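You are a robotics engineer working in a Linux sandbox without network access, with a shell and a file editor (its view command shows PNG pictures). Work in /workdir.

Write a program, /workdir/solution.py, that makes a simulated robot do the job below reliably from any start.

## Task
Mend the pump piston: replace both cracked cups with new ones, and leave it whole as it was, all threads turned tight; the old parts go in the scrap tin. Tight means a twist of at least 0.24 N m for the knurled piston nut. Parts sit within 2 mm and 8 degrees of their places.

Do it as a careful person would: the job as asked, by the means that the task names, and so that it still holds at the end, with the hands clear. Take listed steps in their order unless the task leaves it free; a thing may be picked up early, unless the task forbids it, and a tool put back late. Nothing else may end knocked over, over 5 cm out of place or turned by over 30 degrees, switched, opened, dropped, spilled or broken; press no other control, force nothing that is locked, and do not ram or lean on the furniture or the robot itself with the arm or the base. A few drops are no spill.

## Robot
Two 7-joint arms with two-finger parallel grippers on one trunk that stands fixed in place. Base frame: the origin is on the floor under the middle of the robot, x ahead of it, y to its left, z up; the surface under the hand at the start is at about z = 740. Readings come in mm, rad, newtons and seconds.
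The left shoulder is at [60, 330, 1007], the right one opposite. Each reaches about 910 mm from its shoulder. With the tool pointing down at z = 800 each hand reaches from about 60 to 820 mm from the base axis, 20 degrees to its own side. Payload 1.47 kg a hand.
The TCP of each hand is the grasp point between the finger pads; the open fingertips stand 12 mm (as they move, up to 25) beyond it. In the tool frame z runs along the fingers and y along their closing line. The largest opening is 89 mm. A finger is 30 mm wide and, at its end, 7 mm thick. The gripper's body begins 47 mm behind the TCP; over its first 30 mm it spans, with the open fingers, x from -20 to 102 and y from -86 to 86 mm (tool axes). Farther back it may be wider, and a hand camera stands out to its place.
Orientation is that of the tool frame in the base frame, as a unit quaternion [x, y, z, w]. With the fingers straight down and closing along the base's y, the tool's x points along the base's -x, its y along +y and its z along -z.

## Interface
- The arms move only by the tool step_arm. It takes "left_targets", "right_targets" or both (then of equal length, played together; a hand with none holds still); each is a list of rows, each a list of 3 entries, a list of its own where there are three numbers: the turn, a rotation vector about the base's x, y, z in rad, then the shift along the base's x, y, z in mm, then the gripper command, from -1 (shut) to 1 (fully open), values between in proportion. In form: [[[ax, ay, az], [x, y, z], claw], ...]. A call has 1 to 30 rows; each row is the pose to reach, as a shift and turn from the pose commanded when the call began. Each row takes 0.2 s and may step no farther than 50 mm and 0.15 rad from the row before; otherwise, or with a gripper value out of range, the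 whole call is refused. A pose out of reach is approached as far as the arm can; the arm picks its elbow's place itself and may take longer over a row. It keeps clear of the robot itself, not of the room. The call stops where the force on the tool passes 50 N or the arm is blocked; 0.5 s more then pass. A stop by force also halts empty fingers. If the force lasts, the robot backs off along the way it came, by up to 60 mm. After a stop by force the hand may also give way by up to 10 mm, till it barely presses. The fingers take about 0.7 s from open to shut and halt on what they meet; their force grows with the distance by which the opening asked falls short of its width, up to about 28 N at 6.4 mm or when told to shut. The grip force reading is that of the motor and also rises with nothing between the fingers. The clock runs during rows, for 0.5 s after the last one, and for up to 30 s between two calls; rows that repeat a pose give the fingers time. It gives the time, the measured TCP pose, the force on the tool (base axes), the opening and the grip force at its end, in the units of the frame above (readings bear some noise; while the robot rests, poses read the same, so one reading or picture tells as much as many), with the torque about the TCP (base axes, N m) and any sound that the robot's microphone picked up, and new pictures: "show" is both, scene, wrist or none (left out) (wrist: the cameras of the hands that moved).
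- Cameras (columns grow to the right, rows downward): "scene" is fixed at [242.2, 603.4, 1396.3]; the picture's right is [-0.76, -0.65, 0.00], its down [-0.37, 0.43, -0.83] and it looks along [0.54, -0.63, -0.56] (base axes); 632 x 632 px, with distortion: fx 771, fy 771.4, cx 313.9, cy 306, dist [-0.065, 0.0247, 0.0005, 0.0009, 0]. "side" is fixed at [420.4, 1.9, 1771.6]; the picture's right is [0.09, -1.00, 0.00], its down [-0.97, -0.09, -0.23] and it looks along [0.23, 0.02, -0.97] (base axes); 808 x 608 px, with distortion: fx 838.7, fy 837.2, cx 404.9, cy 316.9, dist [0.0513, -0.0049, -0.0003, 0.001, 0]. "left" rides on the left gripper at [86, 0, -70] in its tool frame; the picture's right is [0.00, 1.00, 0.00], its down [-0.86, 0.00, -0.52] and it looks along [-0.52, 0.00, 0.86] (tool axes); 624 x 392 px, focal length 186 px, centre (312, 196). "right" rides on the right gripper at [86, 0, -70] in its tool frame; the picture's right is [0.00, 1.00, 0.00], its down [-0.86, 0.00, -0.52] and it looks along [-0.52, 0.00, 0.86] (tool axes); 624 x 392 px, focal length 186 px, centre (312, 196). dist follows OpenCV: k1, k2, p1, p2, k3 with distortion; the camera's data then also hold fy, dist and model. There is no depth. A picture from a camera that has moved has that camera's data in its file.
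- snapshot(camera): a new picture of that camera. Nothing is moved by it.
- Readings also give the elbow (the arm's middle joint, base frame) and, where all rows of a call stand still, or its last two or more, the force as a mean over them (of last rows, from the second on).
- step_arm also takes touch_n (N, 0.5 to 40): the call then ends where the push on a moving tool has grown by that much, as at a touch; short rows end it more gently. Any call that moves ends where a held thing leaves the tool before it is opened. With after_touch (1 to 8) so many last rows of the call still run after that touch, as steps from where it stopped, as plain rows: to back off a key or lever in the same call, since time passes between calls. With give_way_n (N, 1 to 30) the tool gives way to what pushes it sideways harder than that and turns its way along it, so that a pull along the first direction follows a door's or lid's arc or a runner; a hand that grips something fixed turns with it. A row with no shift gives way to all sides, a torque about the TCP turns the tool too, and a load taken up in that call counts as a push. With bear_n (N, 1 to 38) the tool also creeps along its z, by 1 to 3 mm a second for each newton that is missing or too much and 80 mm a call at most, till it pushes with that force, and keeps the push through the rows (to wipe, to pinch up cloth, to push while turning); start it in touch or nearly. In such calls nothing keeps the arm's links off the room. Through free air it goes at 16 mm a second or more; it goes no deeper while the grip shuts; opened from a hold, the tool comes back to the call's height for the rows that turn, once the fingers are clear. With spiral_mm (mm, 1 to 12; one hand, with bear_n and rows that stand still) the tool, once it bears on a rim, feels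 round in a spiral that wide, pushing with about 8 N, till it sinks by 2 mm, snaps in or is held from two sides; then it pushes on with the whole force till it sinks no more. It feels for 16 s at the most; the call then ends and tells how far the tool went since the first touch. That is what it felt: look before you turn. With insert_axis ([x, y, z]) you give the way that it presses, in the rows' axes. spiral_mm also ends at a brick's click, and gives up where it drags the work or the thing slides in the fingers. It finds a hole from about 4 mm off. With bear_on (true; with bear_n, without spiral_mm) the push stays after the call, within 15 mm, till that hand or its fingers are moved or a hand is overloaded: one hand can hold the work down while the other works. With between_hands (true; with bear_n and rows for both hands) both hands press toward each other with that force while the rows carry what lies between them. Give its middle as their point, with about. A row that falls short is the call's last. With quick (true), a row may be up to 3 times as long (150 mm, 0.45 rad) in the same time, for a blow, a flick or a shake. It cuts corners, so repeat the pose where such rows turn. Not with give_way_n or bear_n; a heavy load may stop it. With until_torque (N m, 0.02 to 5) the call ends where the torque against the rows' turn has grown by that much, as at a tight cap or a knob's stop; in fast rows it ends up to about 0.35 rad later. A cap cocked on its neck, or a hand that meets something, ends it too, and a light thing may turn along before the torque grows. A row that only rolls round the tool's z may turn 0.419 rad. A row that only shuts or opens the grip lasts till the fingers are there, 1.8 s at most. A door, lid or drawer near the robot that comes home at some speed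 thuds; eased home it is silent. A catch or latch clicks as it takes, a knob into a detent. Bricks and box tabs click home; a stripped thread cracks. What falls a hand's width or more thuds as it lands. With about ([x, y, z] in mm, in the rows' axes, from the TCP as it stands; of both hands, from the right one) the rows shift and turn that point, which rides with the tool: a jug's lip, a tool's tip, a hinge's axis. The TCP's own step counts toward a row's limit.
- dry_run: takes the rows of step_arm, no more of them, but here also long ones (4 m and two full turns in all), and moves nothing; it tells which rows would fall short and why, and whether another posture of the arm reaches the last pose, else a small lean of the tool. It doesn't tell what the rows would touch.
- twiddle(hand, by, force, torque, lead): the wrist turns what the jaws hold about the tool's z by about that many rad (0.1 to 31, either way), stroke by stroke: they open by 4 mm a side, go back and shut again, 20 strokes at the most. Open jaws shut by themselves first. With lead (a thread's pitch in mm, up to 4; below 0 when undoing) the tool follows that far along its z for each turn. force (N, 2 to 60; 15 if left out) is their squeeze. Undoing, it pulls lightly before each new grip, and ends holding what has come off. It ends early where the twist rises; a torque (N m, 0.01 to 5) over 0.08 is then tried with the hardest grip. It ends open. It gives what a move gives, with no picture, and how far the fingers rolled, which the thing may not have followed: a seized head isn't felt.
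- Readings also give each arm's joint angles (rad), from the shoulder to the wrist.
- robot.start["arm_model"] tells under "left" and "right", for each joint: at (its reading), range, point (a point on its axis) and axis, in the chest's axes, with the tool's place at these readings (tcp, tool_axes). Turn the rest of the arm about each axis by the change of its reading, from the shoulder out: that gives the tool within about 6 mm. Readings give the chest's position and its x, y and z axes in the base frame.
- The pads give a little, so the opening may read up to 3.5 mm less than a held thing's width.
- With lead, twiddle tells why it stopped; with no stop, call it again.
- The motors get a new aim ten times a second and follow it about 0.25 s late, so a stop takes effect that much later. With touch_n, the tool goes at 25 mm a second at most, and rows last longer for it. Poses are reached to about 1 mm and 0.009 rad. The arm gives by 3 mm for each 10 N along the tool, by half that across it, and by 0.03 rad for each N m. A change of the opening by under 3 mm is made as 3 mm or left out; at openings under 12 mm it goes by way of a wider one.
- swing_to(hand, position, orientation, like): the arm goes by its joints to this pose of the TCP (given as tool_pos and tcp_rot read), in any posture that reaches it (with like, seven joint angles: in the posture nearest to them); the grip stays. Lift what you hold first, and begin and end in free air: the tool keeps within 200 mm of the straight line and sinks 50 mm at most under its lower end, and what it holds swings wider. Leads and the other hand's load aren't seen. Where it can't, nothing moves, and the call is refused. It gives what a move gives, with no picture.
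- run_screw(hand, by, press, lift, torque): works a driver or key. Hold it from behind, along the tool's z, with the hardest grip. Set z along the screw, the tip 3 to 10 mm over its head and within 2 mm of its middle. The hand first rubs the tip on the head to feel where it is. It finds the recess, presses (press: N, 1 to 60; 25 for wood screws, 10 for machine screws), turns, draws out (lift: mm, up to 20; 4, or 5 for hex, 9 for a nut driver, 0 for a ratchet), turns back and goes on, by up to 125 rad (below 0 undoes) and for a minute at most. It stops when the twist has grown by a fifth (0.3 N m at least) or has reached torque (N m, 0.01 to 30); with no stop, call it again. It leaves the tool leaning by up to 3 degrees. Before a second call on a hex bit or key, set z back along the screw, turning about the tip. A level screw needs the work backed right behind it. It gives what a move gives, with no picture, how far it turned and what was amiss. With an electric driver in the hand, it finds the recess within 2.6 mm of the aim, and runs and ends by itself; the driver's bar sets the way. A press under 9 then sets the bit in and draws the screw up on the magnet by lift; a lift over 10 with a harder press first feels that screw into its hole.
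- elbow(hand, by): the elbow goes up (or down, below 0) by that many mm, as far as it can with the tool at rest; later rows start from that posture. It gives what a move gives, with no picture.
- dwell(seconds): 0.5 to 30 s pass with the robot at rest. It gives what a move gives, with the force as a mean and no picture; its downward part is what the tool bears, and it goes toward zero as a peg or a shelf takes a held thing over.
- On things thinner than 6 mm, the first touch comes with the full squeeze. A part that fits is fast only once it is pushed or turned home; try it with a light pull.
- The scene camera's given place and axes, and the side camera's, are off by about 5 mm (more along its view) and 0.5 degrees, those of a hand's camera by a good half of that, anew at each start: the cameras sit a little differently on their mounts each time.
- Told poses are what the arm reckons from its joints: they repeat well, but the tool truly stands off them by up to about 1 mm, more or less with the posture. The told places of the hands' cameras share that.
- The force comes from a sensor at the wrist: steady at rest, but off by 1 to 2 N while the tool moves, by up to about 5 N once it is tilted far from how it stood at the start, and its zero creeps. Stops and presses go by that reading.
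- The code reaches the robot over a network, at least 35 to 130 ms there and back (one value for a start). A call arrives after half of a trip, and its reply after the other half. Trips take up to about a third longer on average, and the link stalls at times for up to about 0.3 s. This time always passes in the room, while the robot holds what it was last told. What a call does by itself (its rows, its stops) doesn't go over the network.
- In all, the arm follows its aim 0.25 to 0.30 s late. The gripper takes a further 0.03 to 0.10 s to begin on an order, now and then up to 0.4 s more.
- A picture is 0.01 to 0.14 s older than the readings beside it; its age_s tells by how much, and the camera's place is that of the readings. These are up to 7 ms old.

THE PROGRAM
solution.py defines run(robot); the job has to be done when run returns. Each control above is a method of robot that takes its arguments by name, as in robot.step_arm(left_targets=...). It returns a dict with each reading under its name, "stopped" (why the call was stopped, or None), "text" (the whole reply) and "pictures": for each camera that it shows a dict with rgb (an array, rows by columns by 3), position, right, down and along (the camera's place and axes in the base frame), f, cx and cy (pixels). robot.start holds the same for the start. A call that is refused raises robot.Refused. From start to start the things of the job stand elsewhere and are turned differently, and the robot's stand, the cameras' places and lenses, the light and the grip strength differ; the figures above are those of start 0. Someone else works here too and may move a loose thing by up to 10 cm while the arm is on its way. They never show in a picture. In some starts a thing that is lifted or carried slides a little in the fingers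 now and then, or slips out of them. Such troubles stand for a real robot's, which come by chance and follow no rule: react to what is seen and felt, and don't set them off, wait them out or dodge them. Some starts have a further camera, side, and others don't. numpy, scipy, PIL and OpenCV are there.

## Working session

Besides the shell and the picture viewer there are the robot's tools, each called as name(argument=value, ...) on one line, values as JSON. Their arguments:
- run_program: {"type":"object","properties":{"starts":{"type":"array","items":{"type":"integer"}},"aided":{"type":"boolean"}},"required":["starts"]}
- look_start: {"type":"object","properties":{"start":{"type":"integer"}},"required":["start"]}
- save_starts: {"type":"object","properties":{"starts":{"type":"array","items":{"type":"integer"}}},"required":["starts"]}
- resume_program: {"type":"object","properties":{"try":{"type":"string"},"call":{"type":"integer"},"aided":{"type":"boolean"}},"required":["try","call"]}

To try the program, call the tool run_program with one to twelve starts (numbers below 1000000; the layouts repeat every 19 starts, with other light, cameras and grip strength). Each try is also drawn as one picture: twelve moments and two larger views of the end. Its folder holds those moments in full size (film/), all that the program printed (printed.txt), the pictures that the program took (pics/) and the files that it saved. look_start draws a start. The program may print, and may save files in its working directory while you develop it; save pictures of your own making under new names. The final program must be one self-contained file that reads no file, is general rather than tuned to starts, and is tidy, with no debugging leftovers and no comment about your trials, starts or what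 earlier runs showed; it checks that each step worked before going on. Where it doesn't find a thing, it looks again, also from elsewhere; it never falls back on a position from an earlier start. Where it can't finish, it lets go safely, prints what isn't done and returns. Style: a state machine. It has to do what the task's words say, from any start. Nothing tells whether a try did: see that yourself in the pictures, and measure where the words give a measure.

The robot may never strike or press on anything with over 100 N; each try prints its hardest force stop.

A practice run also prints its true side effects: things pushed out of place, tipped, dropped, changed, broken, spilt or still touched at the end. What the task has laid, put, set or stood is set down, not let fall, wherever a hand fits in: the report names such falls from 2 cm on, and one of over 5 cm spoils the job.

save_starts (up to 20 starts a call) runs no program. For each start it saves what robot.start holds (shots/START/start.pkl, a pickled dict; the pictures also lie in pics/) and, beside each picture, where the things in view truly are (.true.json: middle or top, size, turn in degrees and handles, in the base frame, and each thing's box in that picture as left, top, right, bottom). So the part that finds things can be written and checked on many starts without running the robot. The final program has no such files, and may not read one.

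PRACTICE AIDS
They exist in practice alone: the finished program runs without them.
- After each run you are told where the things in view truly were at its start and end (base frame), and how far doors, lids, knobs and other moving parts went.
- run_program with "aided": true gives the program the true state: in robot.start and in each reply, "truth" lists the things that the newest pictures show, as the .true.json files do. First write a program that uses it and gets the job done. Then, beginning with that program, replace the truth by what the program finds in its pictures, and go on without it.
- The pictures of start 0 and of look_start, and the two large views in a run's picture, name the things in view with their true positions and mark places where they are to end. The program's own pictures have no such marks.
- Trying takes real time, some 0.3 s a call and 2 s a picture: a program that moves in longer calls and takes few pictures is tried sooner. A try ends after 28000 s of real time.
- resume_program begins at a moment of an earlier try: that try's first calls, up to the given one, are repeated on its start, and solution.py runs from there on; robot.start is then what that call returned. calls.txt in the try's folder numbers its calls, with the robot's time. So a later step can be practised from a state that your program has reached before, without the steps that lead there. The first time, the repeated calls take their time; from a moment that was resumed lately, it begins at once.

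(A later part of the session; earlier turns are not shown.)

View /tmp/a.png

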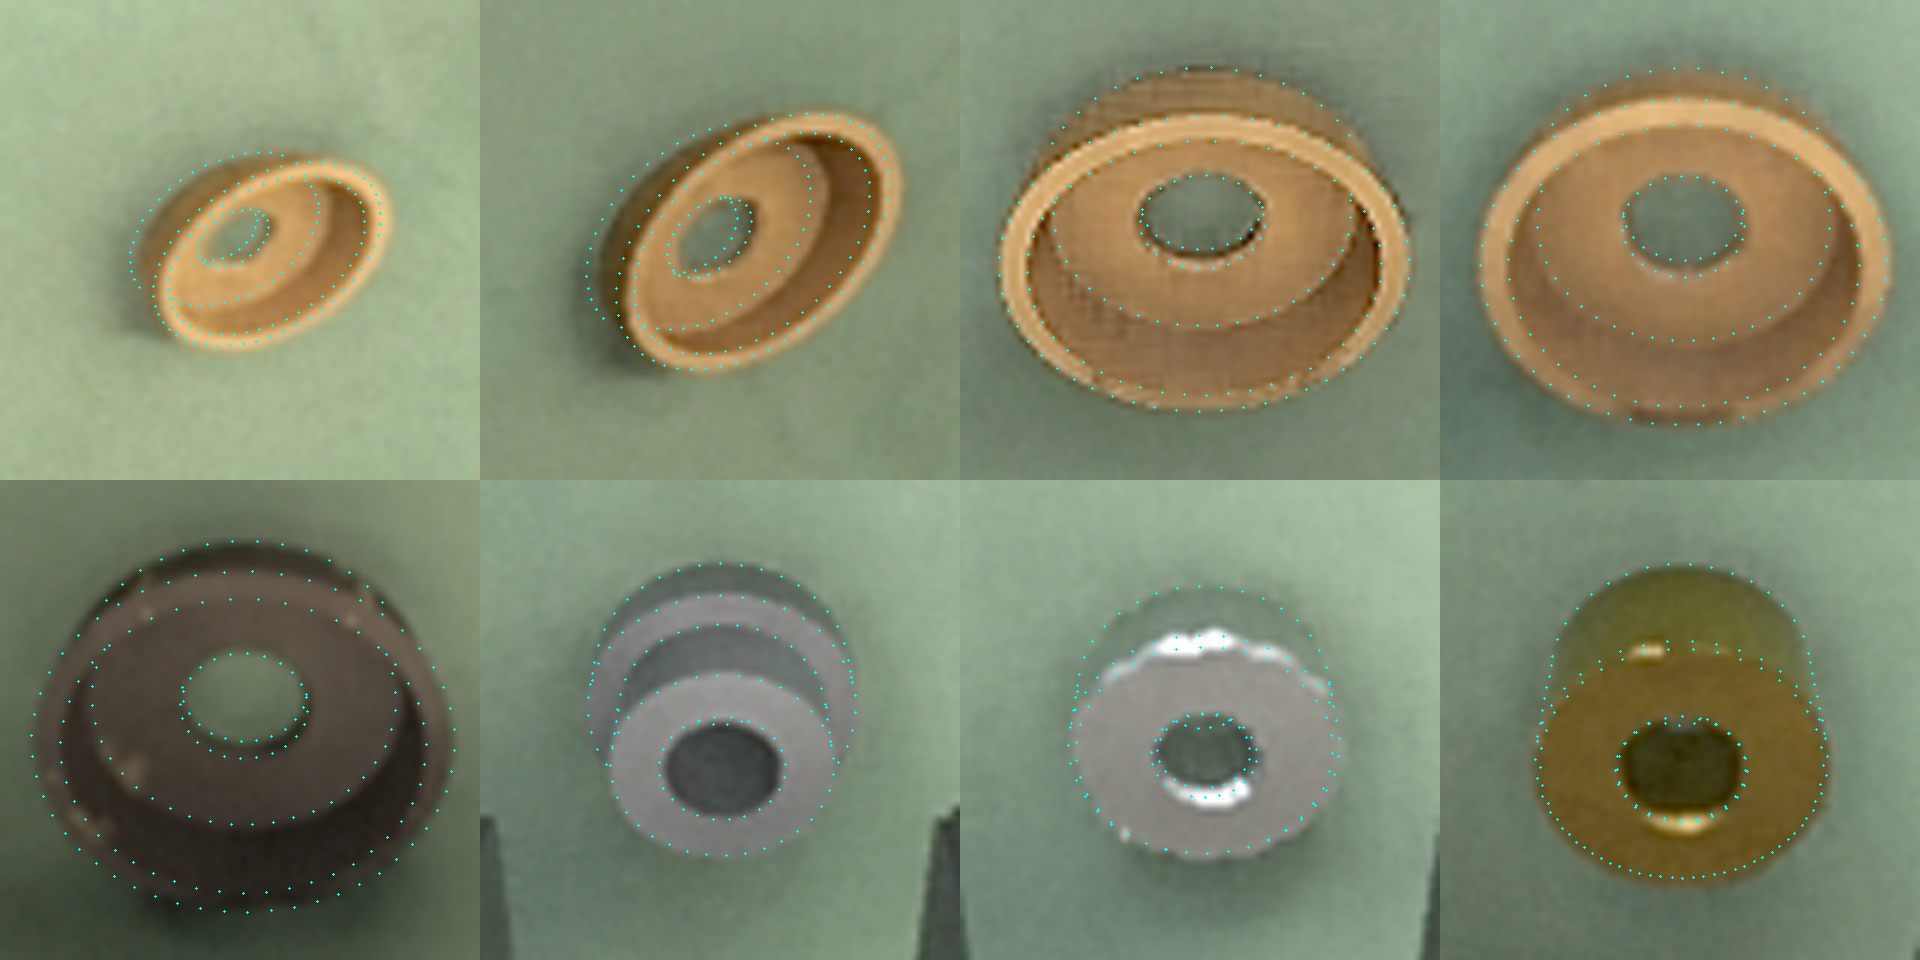

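```bash
cd /workdir && cat mk.sh && cat src/a_head.py && cat src/b_view.py
```

```text
#!/bin/bash
# mk.sh [final | extra.py]
cd /workdir
if [ "$1" = final ]; then cat src/[a-e]_*.py | grep -v '^ *TRACE(' > solution.py; else cat src/[a-e]_*.py src/z_debug.py $1 > solution.py; fi
python -c "import solution" && wc -l solution.py
"""Mend the pump piston: strip it, scrap the cracked cups, rebuild it with new ones, tighten the nut.

Lengths are in mm, angles of the hand in degrees, all in the robot's base frame unless named "tool".
"""
import itertools
from dataclasses import dataclass, replace
from functools import cached_property

import cv2
import numpy as np
from scipy.optimize import least_squares
from scipy.spatial.transform import Rotation

X, Y, Z = np.eye(3)
TABLE_Z = 740.0
FULL_GAP = 88.9
WORKSPACE = np.array([(180.0, -620.0), (920.0, 620.0)])

# The piston: seats are the heights of the parts' undersides above the table.
STACK = (("cup", 75.0), ("spacer", 79.0), ("cup", 102.0), ("follower", 106.0))
NUT_SEAT, ROD_TOP, PITCH = 129.0, 143.7, 1.75
FIXTURE_HALF, FIXTURE_HEIGHT = np.array([75.0, 45.0]), 36.0
TIN_HALF, TIN_HEIGHT, TIN_FLOOR = np.array([79.5, 54.5]), 34.0, 4.0

# Colours as (log red/green, log blue/green), less those of the table in the same picture.
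TABLE, PLAIN, BLUE, RED, ORANGE, BRASS, HIDDEN = range(7)
COLOURS = np.array([(0, 0), (.19, .14), (.02, .42), (1.13, -.08), (.52, -.34), (.45, -.85)], np.float32)

# Shares of a part's outline that a picture has to show: to count as something in the way, and as that part.
SOMETHING, SURE = .45, .65

# A hand camera's nominal place and its right, down and viewing axes, in the tool frame.
MOUNT = np.array([86.2, 0.0, -70.2])
MOUNT_AXES = np.array([[0, 1, 0], [-.8561, 0, -.5168], [-.5168, 0, .8561]])

SAFE_Z = TABLE_Z + 196.0    # with the TCP at this height, hand and load pass over the piston
ARM_SPAN = 636.0            # from shoulder to wrist, a little short of the straight arm
ROLL = (30.0, 330.0)        # the wrist's range, as the hand's yaw against the arm's bearing
TIGHT = 0.36                # N m, with a margin over the 0.24 asked for


class Setback(Exception):
    """A step did not work out; the job looks again and goes on from what it finds."""


# ---------------------------------------------------------------- geometry

def unit(v):
    return v / np.linalg.norm(v, axis=-1, keepdims=True)


def heading(degrees):
    return np.array([np.cos(np.radians(degrees)), np.sin(np.radians(degrees)), 0.0])


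def at(place, z):
    return np.array([place[0], place[1], z], float)


def apart(a, b):
    return np.linalg.norm(np.asarray(a)[..., :2] - np.asarray(b)[..., :2], axis=-1)


def lattice(*ticks):
    return np.stack(np.meshgrid(*ticks, indexing="ij"), -1).reshape(-1, len(ticks)).astype(float)


def spokes(axis, count):
    """Unit vectors all round an axis."""
    first = unit(np.cross(axis, Y if abs(axis[1]) < .9 else X))
    angle = np.arange(count)[:, None] * 2 * np.pi / count
    return np.cos(angle) * first + np.sin(angle) * np.cross(axis, first)


def fingertip(gap):
    """How far the fingertips stand beyond the TCP: they swing on 55 mm links."""
    return np.sqrt(55.0 ** 2 - (35.465 - (FULL_GAP - gap) / 2) ** 2) - 30.04


def finger_boxes(gap):
    """The fingers and their links as (x, y, z) ranges in the tool frame."""
    y, z = gap / 2, fingertip(gap)
    one = [((-16, 16), (y, y + 8), (z - 17, z)), ((-16, 16), (y, y + 13), (z - 42, z - 17)),
           ((-16, 16), (y - 2, y + 24), (z - 60, z - 36)), ((-8, 8), (20, max(y + 36, 62)), (-75, z - 56))]
    return one + [(bx, (-by[1], -by[0]), bz) for bx, by, bz in one]


HAND_BOXES = [((-20, 20), (-38, 38), (-92, -47)), ((-38, 38), (-38, 38), (-180, -92)),       # body
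              ((72, 106), (-16, 16), (-100, -60)), ((38, 72), (-7, 7), (-130, -90)),         # camera and strut
              ((-62, -38), (-25, 25), (-140, -90)), ((-45, 45), (-45, 45), (-280, -180))]    # plug box and wrist


def hand_points(gap):
    """Points over the hand's boxes, in the tool frame."""
    def corners(box, spacing):
        return lattice(*(np.linspace(a, b, int(np.ceil((b - a) / d)) + 1) for (a, b), d in zip(box, spacing)))

    return np.vstack([corners(box, (8, 30, 30)) for box in finger_boxes(gap)]
                     + [corners(box, (24, 24, 50)) for box in HAND_BOXES])


@dataclass(frozen=True)
class Pose:
    """The TCP, the hand's yaw, and its tilt about the closing line (above 0 the camera dips)."""
    tcp: np.ndarray
    yaw: float
    tilt: float = 0.0

    @cached_property
    def axes(self):
        return Rotation.from_euler("ZY", [self.yaw, -self.tilt], degrees=True).as_matrix() * (-1, 1, -1)

    def points(self, local):
        return self.tcp + np.asarray(local) @ self.axes.T

    def local(self, point):
        return (point - self.tcp) @ self.axes

    def raised(self, by):
        return replace(self, tcp=self.tcp + by * Z)

    def level(self, z):
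        return replace(self, tcp=at(self.tcp, z))

    def towards(self, other, share):
        return Pose(*(a + (b - a) * share for a, b in
                      ((self.tcp, other.tcp), (self.yaw, other.yaw), (self.tilt, other.tilt))))

    def bringing(self, local, point):
        """This turn of the hand, shifted so that its tool point `local` lies at `point`."""
        return replace(self, tcp=point - self.axes @ local)


@dataclass(frozen=True)
class Shape:
    """A turned part: its half section as (radius, height) corners, and how it is gripped."""
    section: tuple
    colour: int
    width: float            # between the pads
    hold: float             # the fingertips' height above its underside
    squeeze: float = 0.0    # the opening asked for when it is gripped
    symmetric: bool = False

    @property
    def radius(self):
        return max(r for r, _ in self.section)

    @property
    def height(self):
        return max(h for _, h in self.section)

    @cached_property
    def solid(self):
        raster = np.zeros((160, 160), np.uint8)
        cv2.fillPoly(raster, [np.round(np.array(self.section) * 4 + (0, 8)).astype(np.int32)], 1)
        return cv2.erode(raster, np.ones((3, 3), np.uint8)) > 0

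    def rings(self, centre, axis, count=24):
        return np.vstack([centre + r * spokes(axis, count) + (h - self.height / 2) * axis
                          for r, h in self.section])

    def outline(self, centre, axis, eye):
        """Points and directions of the edges that are seen from eye."""
        points, tangents = [], []
        for r, h in self.section:
            round_ = spokes(axis, int(r * 1.5) + 12)
            points.append(centre + r * round_ + (h - self.height / 2) * axis)
            tangents.append(np.cross(axis, round_))
        sight = eye - centre - axis * ((eye - centre) @ axis)
        reach = np.linalg.norm(sight)
        for (r, low), (r_top, high) in zip(self.section, self.section[1:]):
            if r == r_top and high > low and reach > 1.5 * r:
                heights = np.arange(low + 2, high, 3.0)[:, None] - self.height / 2
                for side in (-1, 1):
                    flank = (sight * r / reach + side * np.cross(axis, sight) * np.sqrt(1 - (r / reach) ** 2))
                    points.append(centre + flank * r / reach + heights * axis)
                    tangents.append(np.tile(axis, (len(heights), 1)))
        points, tangents = np.vstack(points), np.vstack(tangents)
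        rays = points[:, None] - centre + unit(eye - points)[:, None] * np.arange(.8, 58, .8)[:, None]
        along = rays @ axis
        column = np.linalg.norm(rays - along[..., None] * axis, axis=-1) * 4
        row = (along + self.height / 2) * 4 + 8
        blocked = self.solid[tuple(np.clip(np.round([row, column]), 0, 159).astype(int))].any(1)
        return points[~blocked], tangents[~blocked]


CUP_SECTION = ((8.4, 0), (22.5, 0), (26, 15), (22.5, 15), (20, 4), (8.4, 4))
SHAPES = {
    "cup": Shape(CUP_SECTION, ORANGE, 51.5, 3.0, squeeze=44.5),
    "cracked cup": Shape(CUP_SECTION, PLAIN, 51.5, 3.0),
    "spacer": Shape(((8.4, 0), (18.5, 0), (19.2, .8), (19.2, 22.2), (18.5, 23), (8.6, 23), (8.4, 22.8)),
                    BRASS, 38.6, 12.5, symmetric=True),
    "follower": Shape(((8.4, 0), (19.1, 0), (19.1, 9.7), (14.8, 10), (14.8, 23), (8.4, 23)), PLAIN, 29.8, 12.5),
    "nut": Shape(((6.2, 0), (16.6, 0), (17.6, 1.2), (17.6, 13.8), (16.6, 15), (6.8, 15), (6.0, 14)),
                 PLAIN, 35.6, 3.0, symmetric=True),
}


@dataclass
class Part:
    kind: str
    centre: np.ndarray
    axis: np.ndarray        # from its underside to its top
    score: float = 1.0      # the share of its outline that the picture shows

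    @property
    def shape(self):
        return SHAPES[self.kind]

    def points(self):
        return self.shape.rings(self.centre, self.axis)


@dataclass
class Rectangle:
    centre: np.ndarray
    yaw: float
    half: np.ndarray

    def point(self, u, v, z):
        return at(self.centre, z) + np.multiply.outer(u, heading(self.yaw)) \
            + np.multiply.outer(v, heading(self.yaw + 90))

    def corners(self, z):
        return self.point(*(lattice((-1, 1), (-1, 1)) * self.half).T, z)

    def distance(self, points):
        """Level distance from its border; below zero inside."""
        local = (points[..., :2] - self.centre[:2]) @ np.array([heading(self.yaw), heading(self.yaw + 90)])[:, :2].T
        over = np.abs(local) - self.half
        return np.linalg.norm(np.maximum(over, 0), axis=-1) + np.minimum(over.max(-1), 0)


# ---------------------------------------------------------------- seeing

class View:
    """A picture of a hand camera, with its colours sorted and the hand itself masked."""

    def __init__(self, picture, correction, gap):
        u, _, vt = np.linalg.svd(np.array([picture[k] for k in ("right", "down", "along")], float))
        self.axes = u @ vt
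        self.tool_axes = self.axes.T @ MOUNT_AXES
        self.tcp = np.array(picture["position"], float) - self.tool_axes @ MOUNT
        self.eye = self.from_tool(MOUNT + correction)
        self.focal, self.middle = picture["f"], np.array([picture["cx"], picture["cy"]]) - .5
        self.rgb = np.asarray(picture["rgb"], np.float32)
        self.gap = gap

        log = np.log(cv2.GaussianBlur(self.rgb, (0, 0), .8) + 8)
        self.tones = np.dstack([log[..., 0] - log[..., 1], log[..., 2] - log[..., 1], log[..., 1]])
        greenish = (self.tones[..., :2] < -.06).all(2)
        if greenish.any():
            self.tones -= np.median(self.tones[greenish], 0)
        misfit = np.linalg.norm(self.tones[:, :, None, :2] - COLOURS, axis=-1)
        self.labels = cv2.medianBlur(misfit.argmin(2).astype(np.uint8), 3)
        self.labels[self.hand_mask] = HIDDEN

    def from_tool(self, points):
        return self.tcp + np.asarray(points) @ self.tool_axes.T

    def project(self, points):
        local = (points - self.eye) @ self.axes.T
        return local[..., :2] / np.maximum(local[..., 2:], 1.0) * self.focal + self.middle

    def ground(self, pixels, z):
        """Where the pixels' rays meet the level z."""
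        flat = (np.asarray(pixels, float) - self.middle) / self.focal
        rays = np.concatenate([flat, np.ones_like(flat[..., :1])], -1) @ self.axes
        return self.eye + rays * (z - self.eye[2]) / np.minimum(rays[..., 2:], -1e-3)

    def covered(self, *bodies, margin=0):
        """The pixels within the convex outlines of these sets of points."""
        mask = np.zeros(self.rgb.shape[:2], np.uint8)
        for points in bodies:
            pixels = np.clip(self.project(points), -3000, 3000)
            cv2.fillConvexPoly(mask, cv2.convexHull(np.round(pixels).astype(np.int32)), 1)
        return cv2.dilate(mask, np.ones((2 * margin + 1,) * 2, np.uint8)) > 0

    @cached_property
    def hand_mask(self):
        boxes = finger_boxes(self.gap) + [((-20, 22), (-40, 40), (-70, -45))]
        return self.covered(*(self.from_tool(lattice(*box)) for box in boxes), margin=2)

    def hide(self, *bodies):
        self.labels[self.covered(*bodies, margin=3)] = HIDDEN

    def labels_at(self, points):
        pixels = np.round(self.project(points)).astype(int)
        inside = ((pixels >= 0) & (pixels < self.labels.shape[::-1])).all(-1)
        pixels[~inside] = 0
        return np.where(inside, self.labels[pixels[..., 1], pixels[..., 0]], HIDDEN)

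    def share(self, points, *colours):
        """The share of these colours among those of the points that aren't hidden."""
        labels = self.labels_at(points)
        return np.isin(labels, colours).sum(-1) / np.maximum((labels != HIDDEN).sum(-1), 1)

    @staticmethod
    def sample(image, pixels):
        grid = pixels.astype(np.float32).reshape(-1, pixels.shape[-2], 2)
        return cv2.remap(image, grid, None, cv2.INTER_LINEAR).reshape(pixels.shape[:-1] + image.shape[2:])

    @cached_property
    def structure(self):
        weighted = self.tones * np.float32([2, 2, 1])
        gx, gy = (cv2.Scharr(weighted, cv2.CV_32F, *order, scale=1 / 32) for order in ((1, 0), (0, 1)))
        return np.dstack([(gx * gx).sum(2), (gx * gy).sum(2), (gy * gy).sum(2)])

    def normals(self, points, tangents):
        return unit(self.project(points + .1 * tangents) - self.project(points) + 1e-9)[..., ::-1] * (1, -1)

    def edges(self, points, normals):
        """The picture's contrast across and along the edges through these points."""
        xx, xy, yy = np.moveaxis(self.sample(self.structure, self.project(points)), -1, 0)
        across = xx * normals[..., 0] ** 2 + 2 * xy * normals[..., 0] * normals[..., 1] + yy * normals[..., 1] ** 2
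        return np.sqrt(np.maximum(across, 0)), np.sqrt(np.maximum(xx + yy - across, 0))


def search(merit, spans, step, finest):
    """The best of a lattice of offsets, refined down to the finest step."""
    best = np.zeros(len(spans))
    while True:
        tries = best + lattice(*(np.arange(-np.ceil(s / step), np.ceil(s / step) + 1) * step for s in spans))
        best = tries[np.argmax(merit(tries))]
        if step <= finest:
            return best
        spans, step = [step] * len(spans), step / 3


def camera_correction(view):
    """How far the camera sits off its nominal place, from the outline of the wide open fingers."""
    lines = [((14.9, 47.5, 10.1), (14.9, 50.5, 10.1), (1, 0, 1)), ((14.9, 51.5, 9), (14.9, 51.5, -3), (0, 1, 0)),
             ((11, 45.1, 11.9), (-11, 45.1, 11.9), (0, -1, 0)), ((-16.3, 45.1, 7), (-16.3, 45.1, -14), (0, -1, 0))]
    points, normals = [], []
    for line, side in itertools.product(lines, (1, -1)):
        start, end, outward = np.array(line) * (1, side, 1)
        on_edge = view.from_tool(np.linspace(start, end, 10))
        normal = view.normals(on_edge, view.tool_axes @ unit(end - start))
        away = view.project(on_edge + view.tool_axes @ outward) - view.project(on_edge)
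        points.append(on_edge)
        normals.append(normal * np.sign((normal * away).sum(1, keepdims=True)))
    points, normals = np.vstack(points), np.vstack(normals)
    grey = cv2.GaussianBlur(view.rgb.mean(2), (0, 0), .7)
    moves = MOUNT_AXES @ view.tool_axes.T

    def contrast(shifts):
        pixels = view.project(points - (shifts @ moves)[:, None])
        rise = view.sample(grey, pixels + .7 * normals) - view.sample(grey, pixels - .7 * normals)
        return np.sqrt(np.maximum(rise, 0)).mean(1)

    sight = unit(MOUNT_AXES @ -MOUNT + (0, 0, 8))
    basis = np.array([X, np.cross(sight, X), 2.5 * sight])
    shift = search(lambda tries: contrast(tries @ basis), (6, 6, 5), .6, .05) @ basis
    return shift @ MOUNT_AXES, contrast(shift[None])[0] ** 2


def refine(view, part, directions, spans, step=1.0):
    """Shift a part along these directions until its outline lies on the picture's edges."""
    directions = np.array(directions)
    for finest in (step, .1):
        points, tangents = part.shape.outline(part.centre, part.axis, view.eye)
        if part.kind == "cup" and finest < step and view.gap < part.shape.width:
            closing = view.tool_axes[:, 1]
            points = points - np.outer((points - part.centre) @ closing, closing) * (1 - view.gap / 52)
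        seen = view.labels_at(points) != HIDDEN
        if seen.mean() < .3:
            return replace(part, score=0.0)
        points, normals = points[seen], view.normals(points[seen], tangents[seen])

        def merit(tries):
            across, along = view.edges(points + (tries @ directions)[:, None], normals)
            return (np.log1p(across / .05) - np.log1p(along / .05)).mean(1)

        shift = search(merit, spans, step, finest) @ directions
        part = replace(part, centre=part.centre + shift)
        spans = [min(span, 2 * step) for span in spans]
    across, along = view.edges(points + shift, normals)
    return replace(part, score=float(np.mean((across > .02) & (across > 2.5 * along))))
```

```bash
cd /workdir && cat src/c_find.py
```

```text
def in_workspace(points):
    return ((points[..., :2] > WORKSPACE[0]) & (points[..., :2] < WORKSPACE[1])).all(-1)


def blobs(mask, least=12):
    """The (column, row) pixels of each connected piece of a mask."""
    mask = cv2.morphologyEx(mask.astype(np.uint8), cv2.MORPH_OPEN, np.ones((3, 3), np.uint8))
    count, index, stats, _ = cv2.connectedComponentsWithStats(mask)
    return [np.argwhere(index == i)[:, ::-1] for i in range(1, count) if stats[i, cv2.CC_STAT_AREA] >= least]


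def find_box(views, colour, half, height):
    """The box of this colour and size that stands on the table, from its border against the table."""
    levels = (TABLE_Z + 1, TABLE_Z + height / 2, TABLE_Z + height)
    border, body = [], []
    for view in views:
        mask = cv2.dilate((view.labels == colour).astype(np.uint8), np.ones((3, 3), np.uint8))
        rim = mask > cv2.erode(mask, np.ones((3, 3), np.uint8))
        rim &= cv2.dilate((view.labels == TABLE).astype(np.uint8), np.ones((5, 5), np.uint8)) > 0
        pieces = [p for p in blobs(mask, 150) if in_workspace(view.ground(p.mean(0), TABLE_Z))]
        piece = max(pieces, key=lambda p: rim[p[:, 1], p[:, 0]].sum(), default=None)
        if piece is not None and rim[piece[:, 1], piece[:, 0]].sum() >= 25:
            border.append([view.ground(piece[rim[piece[:, 1], piece[:, 0]]], z) for z in levels])
            body.append([view.ground(piece[::len(piece) // 100], z) for z in levels])
    if not border:
        return None
    border, body = np.concatenate(border, 1), np.concatenate(body, 1)

    def misfit(guess):
        box = Rectangle(guess[:2], guess[2], half)
        return np.concatenate([box.distance(border).min(0), np.maximum(box.distance(body).min(0), 0)])

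    middle = np.median(body[1], 0)[:2]
    fit = min((least_squares(misfit, [*middle, yaw], loss="cauchy", f_scale=2) for yaw in (0, 45, 90, 135)),
              key=lambda f: f.cost)
    box = Rectangle(fit.x[:2], fit.x[2], half)
    sides = box.point(*(np.array([(1, 0), (0, 1), (-1, 0), (0, -1)]) * half).T, 0) - at(box.centre, 0)
    facing = ((border[2] - at(box.centre, 0)) @ (sides / (sides ** 2).sum(1, keepdims=True)).T).argmax(1)
    good = np.abs(fit.fun[:border.shape[1]]) < 5
    sides_seen = (np.bincount(facing[good], minlength=4) >= 12).sum()
    return box if good.mean() > .7 and sides_seen >= 3 else None


def resting(kind, place, axis, floor):
    """A part of this kind that lies on a level floor with its axis so."""
    part = Part(kind, at(place, 0), axis)
    return replace(part, centre=at(place, floor - part.points()[:, 2].min()))


def identify(view, pixels, kinds, floor):
    """The kind and pose that explain a blob best: upright, upside down or on its side."""
    def best(axes_of):
        fits = []
        for kind in kinds:
            for axis in axes_of(SHAPES[kind]):
                part = resting(kind, (0, 0), axis, floor)
                part.centre = view.ground(pixels.mean(0), part.centre[2])
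                expected = view.covered(part.points()).sum()
                if .25 * expected < len(pixels) < 1.5 * expected:
                    span = 7 if len(pixels) > .7 * expected else 14
                    fit = refine(view, part, (X, Y), (span, span))
                    inside = view.covered(fit.points(), margin=1)[pixels[:, 1], pixels[:, 0]].mean()
                    fits.append(replace(fit, score=fit.score * inside ** 2))
        return fits

    fits = best(lambda shape: [Z] if shape.symmetric else [Z, -Z])
    if not any(fit.score > SURE for fit in fits):
        lying = best(lambda shape: [heading(a) for a in range(0, 180 if shape.symmetric else 360, 15)])
        fits += [replace(fit, score=fit.score - .1) for fit in lying]
    return max(fits, key=lambda fit: fit.score, default=None)


def find_parts(view, tin, loose, near=None, within=300.0):
    """The loose parts on the table and in the tin, near the camera or near a given place."""
    parts = []
    warm = np.isin(view.labels, (ORANGE, BRASS))
    plain = (view.labels == PLAIN) & (cv2.dilate(warm.astype(np.uint8), np.ones((3, 3), np.uint8)) == 0)
    if tin is not None:
        plain &= ~view.covered(np.vstack([tin.corners(TABLE_Z), tin.corners(TABLE_Z + TIN_HEIGHT)]), margin=2) \
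            | view.covered(replace(tin, half=tin.half - 5).corners(TABLE_Z + TIN_HEIGHT))
    for mask in (warm, plain):
        for pixels in blobs(mask, 40):
            kinds = ("nut", "follower", "cracked cup")
            if mask is warm:
                kinds = ("spacer",) if np.mean(view.labels[pixels[:, 1], pixels[:, 0]] == BRASS) > .2 else ("cup",)
            place = view.ground(pixels.mean(0), TABLE_Z + 10)
            if not in_workspace(place) or apart(place, view.eye if near is None else near) > within:
                continue
            if view.share(at(place, TABLE_Z) + 42 * spokes(Z, 24), TABLE, RED) < .3:
                continue
            in_tin = tin is not None and tin.distance(place) < 0
            part = identify(view, pixels, [k for k in kinds if k in loose], TABLE_Z + TIN_FLOOR * in_tin)
            if part is not None and part.score > SOMETHING:
                parts.append(part)
    parts.sort(key=lambda p: -p.score)
    return [p for i, p in enumerate(parts) if all(apart(p.centre, q.centre) > 25 for q in parts[:i])]


def find_rod_end(view, guess, span):
    """The rod's axis, from the dark ring between its end and the nut, and that ring's contrast."""
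    rings = np.array([r * spokes(Z, 36) for r in (3.8, 5.7, 7.6)]) + at(guess, TABLE_Z + ROD_TOP)
    light = np.log(view.rgb.mean(2) + 10)

    def contrast(tries):
        shifts = np.pad(tries, ((0, 0), (0, 1)))[:, None, None]
        inner, ring, outer = np.moveaxis(view.sample(light, view.project(rings + shifts)), 1, 0)
        return np.clip(np.minimum(inner, outer) - ring, -.3, .4).mean(1)

    shift = search(contrast, (span, span), .45, .06)
    return at(guess[:2] + shift, 0), contrast(shift[None])[0]


def height_on_rod(view, rod, kind, seat):
    """The height of the underside of the rod's topmost part if that is of this kind, else None."""
    shape = SHAPES[kind]
    inner, outer = sorted(r for r, h in shape.section if h == shape.height)
    round_ = spokes(Z, 48)
    round_ = round_[round_ @ unit(at(view.eye - rod, 0)) > -.85]
    top = at(rod, TABLE_Z + seat + shape.height)
    normals = view.normals(top + outer * round_, np.cross(Z, round_))
    colours = (ORANGE, BRASS) if shape.colour != PLAIN else (PLAIN,)

    tries = lattice(np.arange(-2, ROD_TOP + 2 - seat, .4), np.arange(-1, 1.1, .25))
    centres = (top + tries @ np.array([Z, view.tool_axes[:, 1]]))[:, None]
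    across, along = view.edges(centres + outer * round_, normals)
    face = view.share(centres + (outer - min(3, (outer - inner) / 2)) * round_, *colours)
    merits = np.tanh((across - along) / .08).mean(1) * face
    return seat + tries[merits.argmax(), 0], merits.max()


def in_hand(view, held):
    """The held part where the picture shows it, starting from where it is thought to be."""
    ahead, closing, along = view.tool_axes.T
    fits = []
    for lean in (0, -6, 6, -12, 12, -20, 20, -30, 30):
        axis = Rotation.from_rotvec(closing * np.radians(lean)).apply(held.axis)
        fit = refine(view, replace(held, axis=axis), (ahead, along), (6, 8))
        fits.append(replace(fit, score=fit.score - .04 * (lean != 0)))
        if fits[0].score > .78:
            break
    return max(fits, key=lambda fit: fit.score)


class Bench:
    """What is known of the table: the piston, the tin, the loose parts and the clutter round them."""
    CELL = 5.0

    def __init__(self):
        self.fixture = self.rod = self.tin = None
        self.parts = []
        self.cells = np.stack(np.meshgrid(np.arange(100, 1100, self.CELL), np.arange(-700, 700, self.CELL),
                                          [TABLE_Z], indexing="ij"), -1)[:, :, 0]
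        self.bare = np.zeros(self.cells.shape[:2], bool)
        self.covered = np.zeros(self.cells.shape[:2], bool)
        self.room = np.full(self.cells.shape[:2], 1e3, np.float32)

    def piston_bodies(self):
        column = [at(self.rod, TABLE_Z + z) + r * spokes(Z, 16) for r, z in ((28, 20), (29, 118), (20, 146))]
        return np.vstack(column), np.vstack([self.fixture.corners(TABLE_Z + z) for z in (0, 12)])

    def update(self, view, near=None, within=300.0):
        """Take in a picture: things found in it are noted, things gone from their places are forgotten."""
        view.hide(*self.piston_bodies())
        tin = find_box([view], RED, TIN_HALF, TIN_HEIGHT)
        if tin is not None:
            self.tin = tin
        elif self.tin is not None and np.mean(view.labels_at(self.tin.corners(TABLE_Z + TIN_HEIGHT) * .8 + .2 * at(
                self.tin.centre, TABLE_Z + TIN_HEIGHT)) == TABLE) >= .5:
            self.tin = None
        found = find_parts(view, self.tin, self.kinds, near, within)
        for old in self.parts:
            again = [new for new in found if apart(new.centre, old.centre) < 25]
            if again and again[0].score < min(SURE, old.score):
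                found = [old if new is again[0] else new for new in found]
            elif not again and np.isin(view.labels_at(old.points()), (TABLE, RED)).mean() < .8:
                found.append(old)
        self.parts = found
        return tin is not None

    def map_clutter(self, views):
        """Note where these pictures show neither bare table nor a known thing."""
        for view in views:
            view.hide(*(at(p.centre, 0) + (p.points() - at(p.centre, 0)) * (1.2, 1.2, 1) for p in self.parts))
            if self.tin is not None:
                wide = replace(self.tin, half=self.tin.half + 8)
                view.hide(np.vstack([wide.corners(TABLE_Z), wide.corners(TABLE_Z + TIN_HEIGHT)]))
            labels = view.labels_at(self.cells)
            self.bare |= labels == TABLE
            self.covered |= (labels != HIDDEN) & (labels != TABLE)
        clutter = cv2.morphologyEx((self.covered & ~self.bare).astype(np.uint8), cv2.MORPH_OPEN, np.ones((7, 7)))
        self.room = cv2.distanceTransform(1 - clutter, cv2.DIST_L2, 5) * self.CELL - self.CELL

    def room_at(self, points):
        index = np.round((points[..., :2] - self.cells[0, 0, :2]) / self.CELL).astype(int)
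        index = np.clip(index, 0, np.array(self.room.shape) - 1)
        return self.room[index[..., 0], index[..., 1]]

    def clearance(self, points, but=None):
        """The least distance of these points from anything that stands on the table."""
        outlines = [(apart(points, self.rod) - 28, ROD_TOP + 1), (self.fixture.distance(points), FIXTURE_HEIGHT)]
        if self.tin is not None:
            outlines.append((np.abs(self.tin.distance(points) + 1.5) - 1.5, TIN_HEIGHT))
        outlines += [(apart(points, p.centre) - p.shape.radius, p.points()[:, 2].max() - TABLE_Z)
                     for p in self.parts if p is not but]
        least = self.room_at(points).min()
        for beside, height in outlines:
            above = points[:, 2] - TABLE_Z - height
            least = min(least, (np.hypot(np.maximum(beside, 0), np.maximum(above, 0))
                                + np.minimum(np.maximum(beside, above), 0)).min())
        return least

    def in_tin(self, part):
        return self.tin is not None and self.tin.distance(part.centre) < -10
```

```bash
cd /workdir && cat src/d_arm.py && cat src/z_debug.py
```

```text
# ---------------------------------------------------------------- moving

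class Arm:
    """One arm. It keeps track of the pose last commanded, since rows are given from that."""

    def __init__(self, robot, name):
        self.robot, self.name = robot, name
        self.side = 1 if name == "left" else -1
        start = robot.start
        self.shoulder = start["chest position"] + np.array(start["arm_model"][name]["point"][1]) @ start["chest axes"]
        self.correction = np.zeros(3)
        self.opening = FULL_GAP
        self.held = None        # the part between the fingers, in the tool frame
        self.reading = start
        self.adopt_measured()

    def read(self, what):
        return np.array(self.reading[f"{self.name}_{what}"], float)

    @property
    def gap(self):
        return float(self.read("finger_gap"))

    def adopt_measured(self):
        self.aim, self.aim_axes = self.read("tool_pos"), Rotation.from_quat(self.read("tcp_rot")).as_matrix()
        (_, closing, along), height = self.aim_axes.T, self.aim_axes[2]
        yaw = np.degrees(np.arctan2(-closing[0], closing[1]))
        by_wrist = self.bearing(self.aim) + self.side * (180 + np.degrees(self.read("joint angles")[6]))
        yaw += 360 * np.round((by_wrist - yaw) / 360)
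        self.pose = Pose(self.aim, yaw, np.degrees(np.arctan2(along @ heading(yaw), -height[2])))

    def bearing(self, place):
        return np.degrees(np.arctan2(place[1] - self.shoulder[1], place[0] - self.shoulder[0]))

    def over(self, place, z, roll, tilt=0.0):
        return Pose(at(place, z), self.bearing(place) + self.side * roll, tilt)

    def stretch(self, pose):
        """The distance from shoulder to wrist in this pose."""
        along = pose.axes[:, 2]
        to_shoulder = self.shoulder - (pose.tcp - 247 * along)
        return np.hypot(np.linalg.norm(np.cross(to_shoulder, along)) - 76, to_shoulder @ along)

    def reaches(self, pose):
        return all(200 < self.stretch(p) < ARM_SPAN for p in (pose, pose.level(SAFE_Z)))

    def forearm(self, pose):
        """Points under the outer part of the forearm, as if the arm were straight."""
        wrist = pose.tcp - 247 * pose.axes[:, 2]
        inward = unit(self.shoulder - wrist)
        sideways = np.cross(Z, inward)
        return wrist + lattice((40, 80, 120, 170, 220), (-35, 0, 35)) @ [inward, sideways] - 65 * Z

    def call(self, rows, **options):
        claw = float(np.clip(2 * self.opening / FULL_GAP - 1, -1, 1))
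        rows = [[[float(a) for a in turn], [float(d) for d in shift], claw] for turn, shift in rows]
        self.reading = self.robot.step_arm(**{f"{self.name}_targets": rows}, **options)
        return self.reading["stopped"]

    def play(self, rows, end, **options):
        """Run rows that end at the pose `end`; tell why they were stopped, if they were."""
        stopped = self.call(rows, **options)
        if stopped or "bear_n" in options:
            self.adopt_measured()
            return stopped
        turn, shift = rows[-1]
        self.pose, self.aim = end, self.aim + shift
        self.aim_axes = Rotation.from_rotvec(turn).as_matrix() @ self.aim_axes
        return None

    def move(self, goal, step=40.0, rest=0, **options):
        """Go straight to a pose. Without a stop asked for in the options, any stop is a setback."""
        start = self.pose
        count = int(np.ceil(max(np.linalg.norm(goal.tcp - start.tcp) / step,
                                (abs(goal.yaw - start.yaw) + abs(goal.tilt - start.tilt)) / 7.5, .1)))
        path = [start.towards(goal, k / count) for k in range(1, count + 1)] + [goal] * rest
        for first in range(0, len(path), 22):
            poses = path[first:first + 22]
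            rows = [(Rotation.from_matrix(p.axes @ self.aim_axes.T).as_rotvec(), p.tcp - self.aim) for p in poses]
            stopped = self.play(rows, poses[-1], **options)
            if stopped:
                if self.held is not None and not self.still_holds():
                    raise Setback(f"the {self.held.kind} slipped out of the {self.name} hand")
                if options:
                    return stopped
                raise Setback(f"the {self.name} arm was stopped: {stopped}")
        off = self.read("tool_pos") - self.aim
        if not options and np.linalg.norm(off) > 5:
            self.adopt_measured()
            raise Setback(f"the {self.name} arm fell short of its goal")
        return None

    def travel(self, goal, rest=0):
        """Go up, across and down to a pose. A tilted hand is turned only where there is reach to spare."""
        def drawn_in(pose):
            excess = max(0.0, apart(pose.tcp, self.shoulder) - 660) if pose.tilt else 0.0
            return replace(pose, tcp=pose.tcp - excess * heading(self.bearing(pose.tcp)))

        up, over = (pose.level(max(pose.tcp[2], SAFE_Z)) for pose in (self.pose, goal))
        way = [up, over]
        if abs(up.yaw - over.yaw) + abs(up.tilt - over.tilt) > 12:
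            way = [up, drawn_in(up), drawn_in(over), over]
        for pose in way:
            if not same(pose, self.pose) and not same(pose, goal):
                self.move(pose)
        self.move(goal, rest=rest)

    def roll(self, degrees, rise=0.0, step=22.0, **options):
        """Turn the upright hand about its own axis, anticlockwise from above, rising on the way."""
        count = int(np.ceil(abs(degrees) / step))
        rows = [(Z * np.radians(degrees) * k / count, Z * rise * k / count) for k in range(1, count + 1)]
        return self.play(rows, replace(self.pose.raised(rise), yaw=self.pose.yaw + degrees), **options)

    def set_opening(self, opening):
        self.opening = opening
        for _ in range(2):
            if not self.play([(0 * Z, 0 * Z)], self.pose):
                return

    def grip(self, part):
        """Shut on a part, and tell whether the opening is then that part's width."""
        self.set_opening(part.shape.squeeze)
        self.held = Part(part.kind, self.pose.local(part.centre) * (1, 0, 1), part.axis @ self.pose.axes)
        if not self.still_holds():
            self.held = None
        return self.held is not None

    def still_holds(self):
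        shape = self.held.shape
        if shape.squeeze:
            return shape.squeeze + 1.5 < self.gap < shape.width + 1
        return abs(self.gap - shape.width) < 1.9

    def release(self, room=14.0):
        width = self.gap if self.held is None else self.held.shape.width
        self.held = None
        self.set_opening(min(width + room, FULL_GAP))

    def load(self, pose):
        """The held part as it lies with the hand in this pose."""
        return Part(self.held.kind, pose.points(self.held.centre), pose.axes @ self.held.axis)

    def look(self):
        picture = self.robot.snapshot(camera=self.name)["pictures"][self.name]
        return View(picture, self.correction, self.gap)

    def go_home(self):
        self.travel(self.over(self.shoulder + 250 * X, TABLE_Z + 260, ROLL[0]))


def same(a, b):
    return np.linalg.norm(a.tcp - b.tcp) < 2 and abs(a.yaw - b.yaw) + abs(a.tilt - b.tilt) < 1


def grip_point(shape, tilt):
    """Where in the tool frame the middle of an upright part lies when it is gripped with this tilt."""
    sin, cos = np.sin(np.radians(tilt)), np.cos(np.radians(tilt))
    low_corner = np.array([15 * np.sign(tilt), 0, fingertip(shape.width)])
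    x = 10 * sin
    rise = shape.height / 2 - shape.hold
    return np.array([x, 0, low_corner[2] - (rise - (low_corner[0] - x) * sin) / cos])


def plan_hand(arm, bench, part, tilt, gap, local=None, but=None):
    """The best pose for this arm to hold a part where it lies, as (cost, pose); None if there is none."""
    local = grip_point(part.shape, tilt) if local is None else local
    hand = hand_points(gap)
    options = []
    for roll in np.arange(ROLL[0], ROLL[1] + 1, 10):
        pose = arm.over(part.centre, 0, roll, tilt).bringing(local, part.centre)
        if arm.reaches(pose):
            room = bench.clearance(np.vstack([pose.points(hand), arm.forearm(pose)]), but)
            if room > 4:
                options.append((60 / min(room, 30) + abs(tilt) / 5 + roll / 400, pose))
    return min(options, key=lambda option: option[0], default=None)



# ================================================================ development harness
import pickle, time, traceback, io, contextlib
LOG=open('log.txt','w'); VIEWS=[]; STATE={'truth':[],'n':0,'clock':0}
def log(*a): print(*a,file=LOG,flush=True)
def rr(v,n=1): return np.round(np.asarray(v,float),n).tolist()
def true_near(c):
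    T=[t for t in STATE['truth'] if 'centre' in t]
    if not T: return ''
    t=min(T,key=lambda t:np.linalg.norm(np.array(t['centre'])-c)); return f"TRUE {t['name']} {t['centre']} tilt {t['tilt']} z {t['foot_top_z']}"
def TRACE(what,arm,*a):
    if what=='hold':
        view,e,s=a; log(f"  HOLD {e.kind} exp {rr(e.centre)} d_tool {rr((s.centre-e.centre)@view.tool_axes,2)} lean {np.degrees(np.arccos(min(1,s.axis@e.axis))):.0f} score {s.score:.2f}",true_near(e.centre))
    if what=='pick': log(f"  PICK {a[0].kind} {rr(a[0].centre)} {a[0].score:.2f}",true_near(a[0].centre))
class Proxy:
    def __init__(s,r): s.r=r; s.start=r.start; s.Refused=r.Refused
    def __getattr__(s,name):
        def f(**k):
            try: r=getattr(s.r,name)(**k)
            except s.Refused as e: log('REFUSED',name,e); STATE['n']+=1; raise
            STATE['n']+=1
            if r.get('pictures') and 'truth' in r: STATE['truth']=r['truth']
            h='left' if 'left_targets' in k else 'right' if 'right_targets' in k else k.get('hand')
            if h and h+'_tool_pos' in r:
                STATE['clock']=r['clock']; rows=k.get(h+'_targets',[[[0]*3,[0]*3,0]])
                ex=[l for l in r['text'].split('\n') if not l.startswith(('left_','right_','clock','chest','stop')) and 'joints allow' not in l]
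                log(f"{STATE['n']:4d} t={r['clock']:.1f} {h[0]} {name[:4]} n{len(rows)} d={rr(rows[-1][1])} w={np.linalg.norm(rows[-1][0]):.2f} p={r[h+'_tool_pos']} F={r[h+'_ft_force']} Tz={r[h+'_ft_torque'][2]} g={r[h+'_finger_gap']}/{r[h+'_grip_force']} j7={r[h+'_joint angles'][6]:.2f} el={r[h+'_elbow'][2]:.0f}",{a:b for a,b in k.items() if 'targets' not in a} or '',(r['stopped'] or '')[:150],ex or '')
                if any('heard' in l for l in ex): print('  call',STATE['n'],ex)
            return r
        return f
_look=Arm.look
def look(s):
    v=_look(s); VIEWS.append(dict(n=STATE['n'],hand=s.name,corr=s.correction,gap=s.gap,truth=STATE['truth'],held=None if s.held is None else (s.held.kind,s.held.centre,s.held.axis),state=STATE.get('state')))
    log(f"{STATE['n']:4d} look {s.name}"); return v
Arm.look=look
_update=Bench.update
def update(s,view,*a,**k):
    t=time.process_time(); r=_update(s,view,*a,**k)
    log('  BENCH',None if s.tin is None else (rr(s.tin.centre),round(float(s.tin.yaw%180)),r),[(p.kind,*rr(p.centre[:2]),rr(p.axis[2],0),round(float(p.score),2)) for p in s.parts],f'{time.process_time()-t:.1f}s'); return r
Bench.update=update
_hor=height_on_rod
def height_on_rod(view,rod,kind,seat):
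    r=_hor(view,rod,kind,seat); log('  ROD',kind,seat,r,true_near(at(rod,TABLE_Z+seat+SHAPES[kind].height/2))); return r
def _wrap(name):
    f=getattr(Job,name)
    def g(s):
        STATE['state']=name; log('==',name,s.stack,'owed',s.owed,'doubt',s.in_doubt)
        try: return f(s)
        except Setback as e: log('!! SETBACK',e); print(f"[call {STATE['n']}]",end=' '); raise
    g.__name__=name; setattr(Job,name,g)
for _n in 'survey find_rod unscrew strip lift_off park scrap put_in_tin fetch fit screw_on tighten inspect recover give_up turn_over'.split():
    if hasattr(Job,_n): _wrap(_n)
Job.SETBACKS=6
def run(robot):
    job=Job(Proxy(robot))
    try:
        job.run()
        if 'EXTRA' in globals(): EXTRA(job)
    except Exception: log(traceback.format_exc()); print(traceback.format_exc()[-700:])
    print('fitter',job.fitter.name,'rod',None if job.bench.rod is None else rr(job.bench.rod[:2]),'calls',STATE['n'],'looks',len(VIEWS),'clock',STATE['clock'])
    pickle.dump(dict(views=VIEWS,rod=job.bench.rod,room=job.bench.room,fixture=None if job.bench.fixture is None else (job.bench.fixture.centre,job.bench.fixture.yaw)),open('views.pkl','wb'))
```

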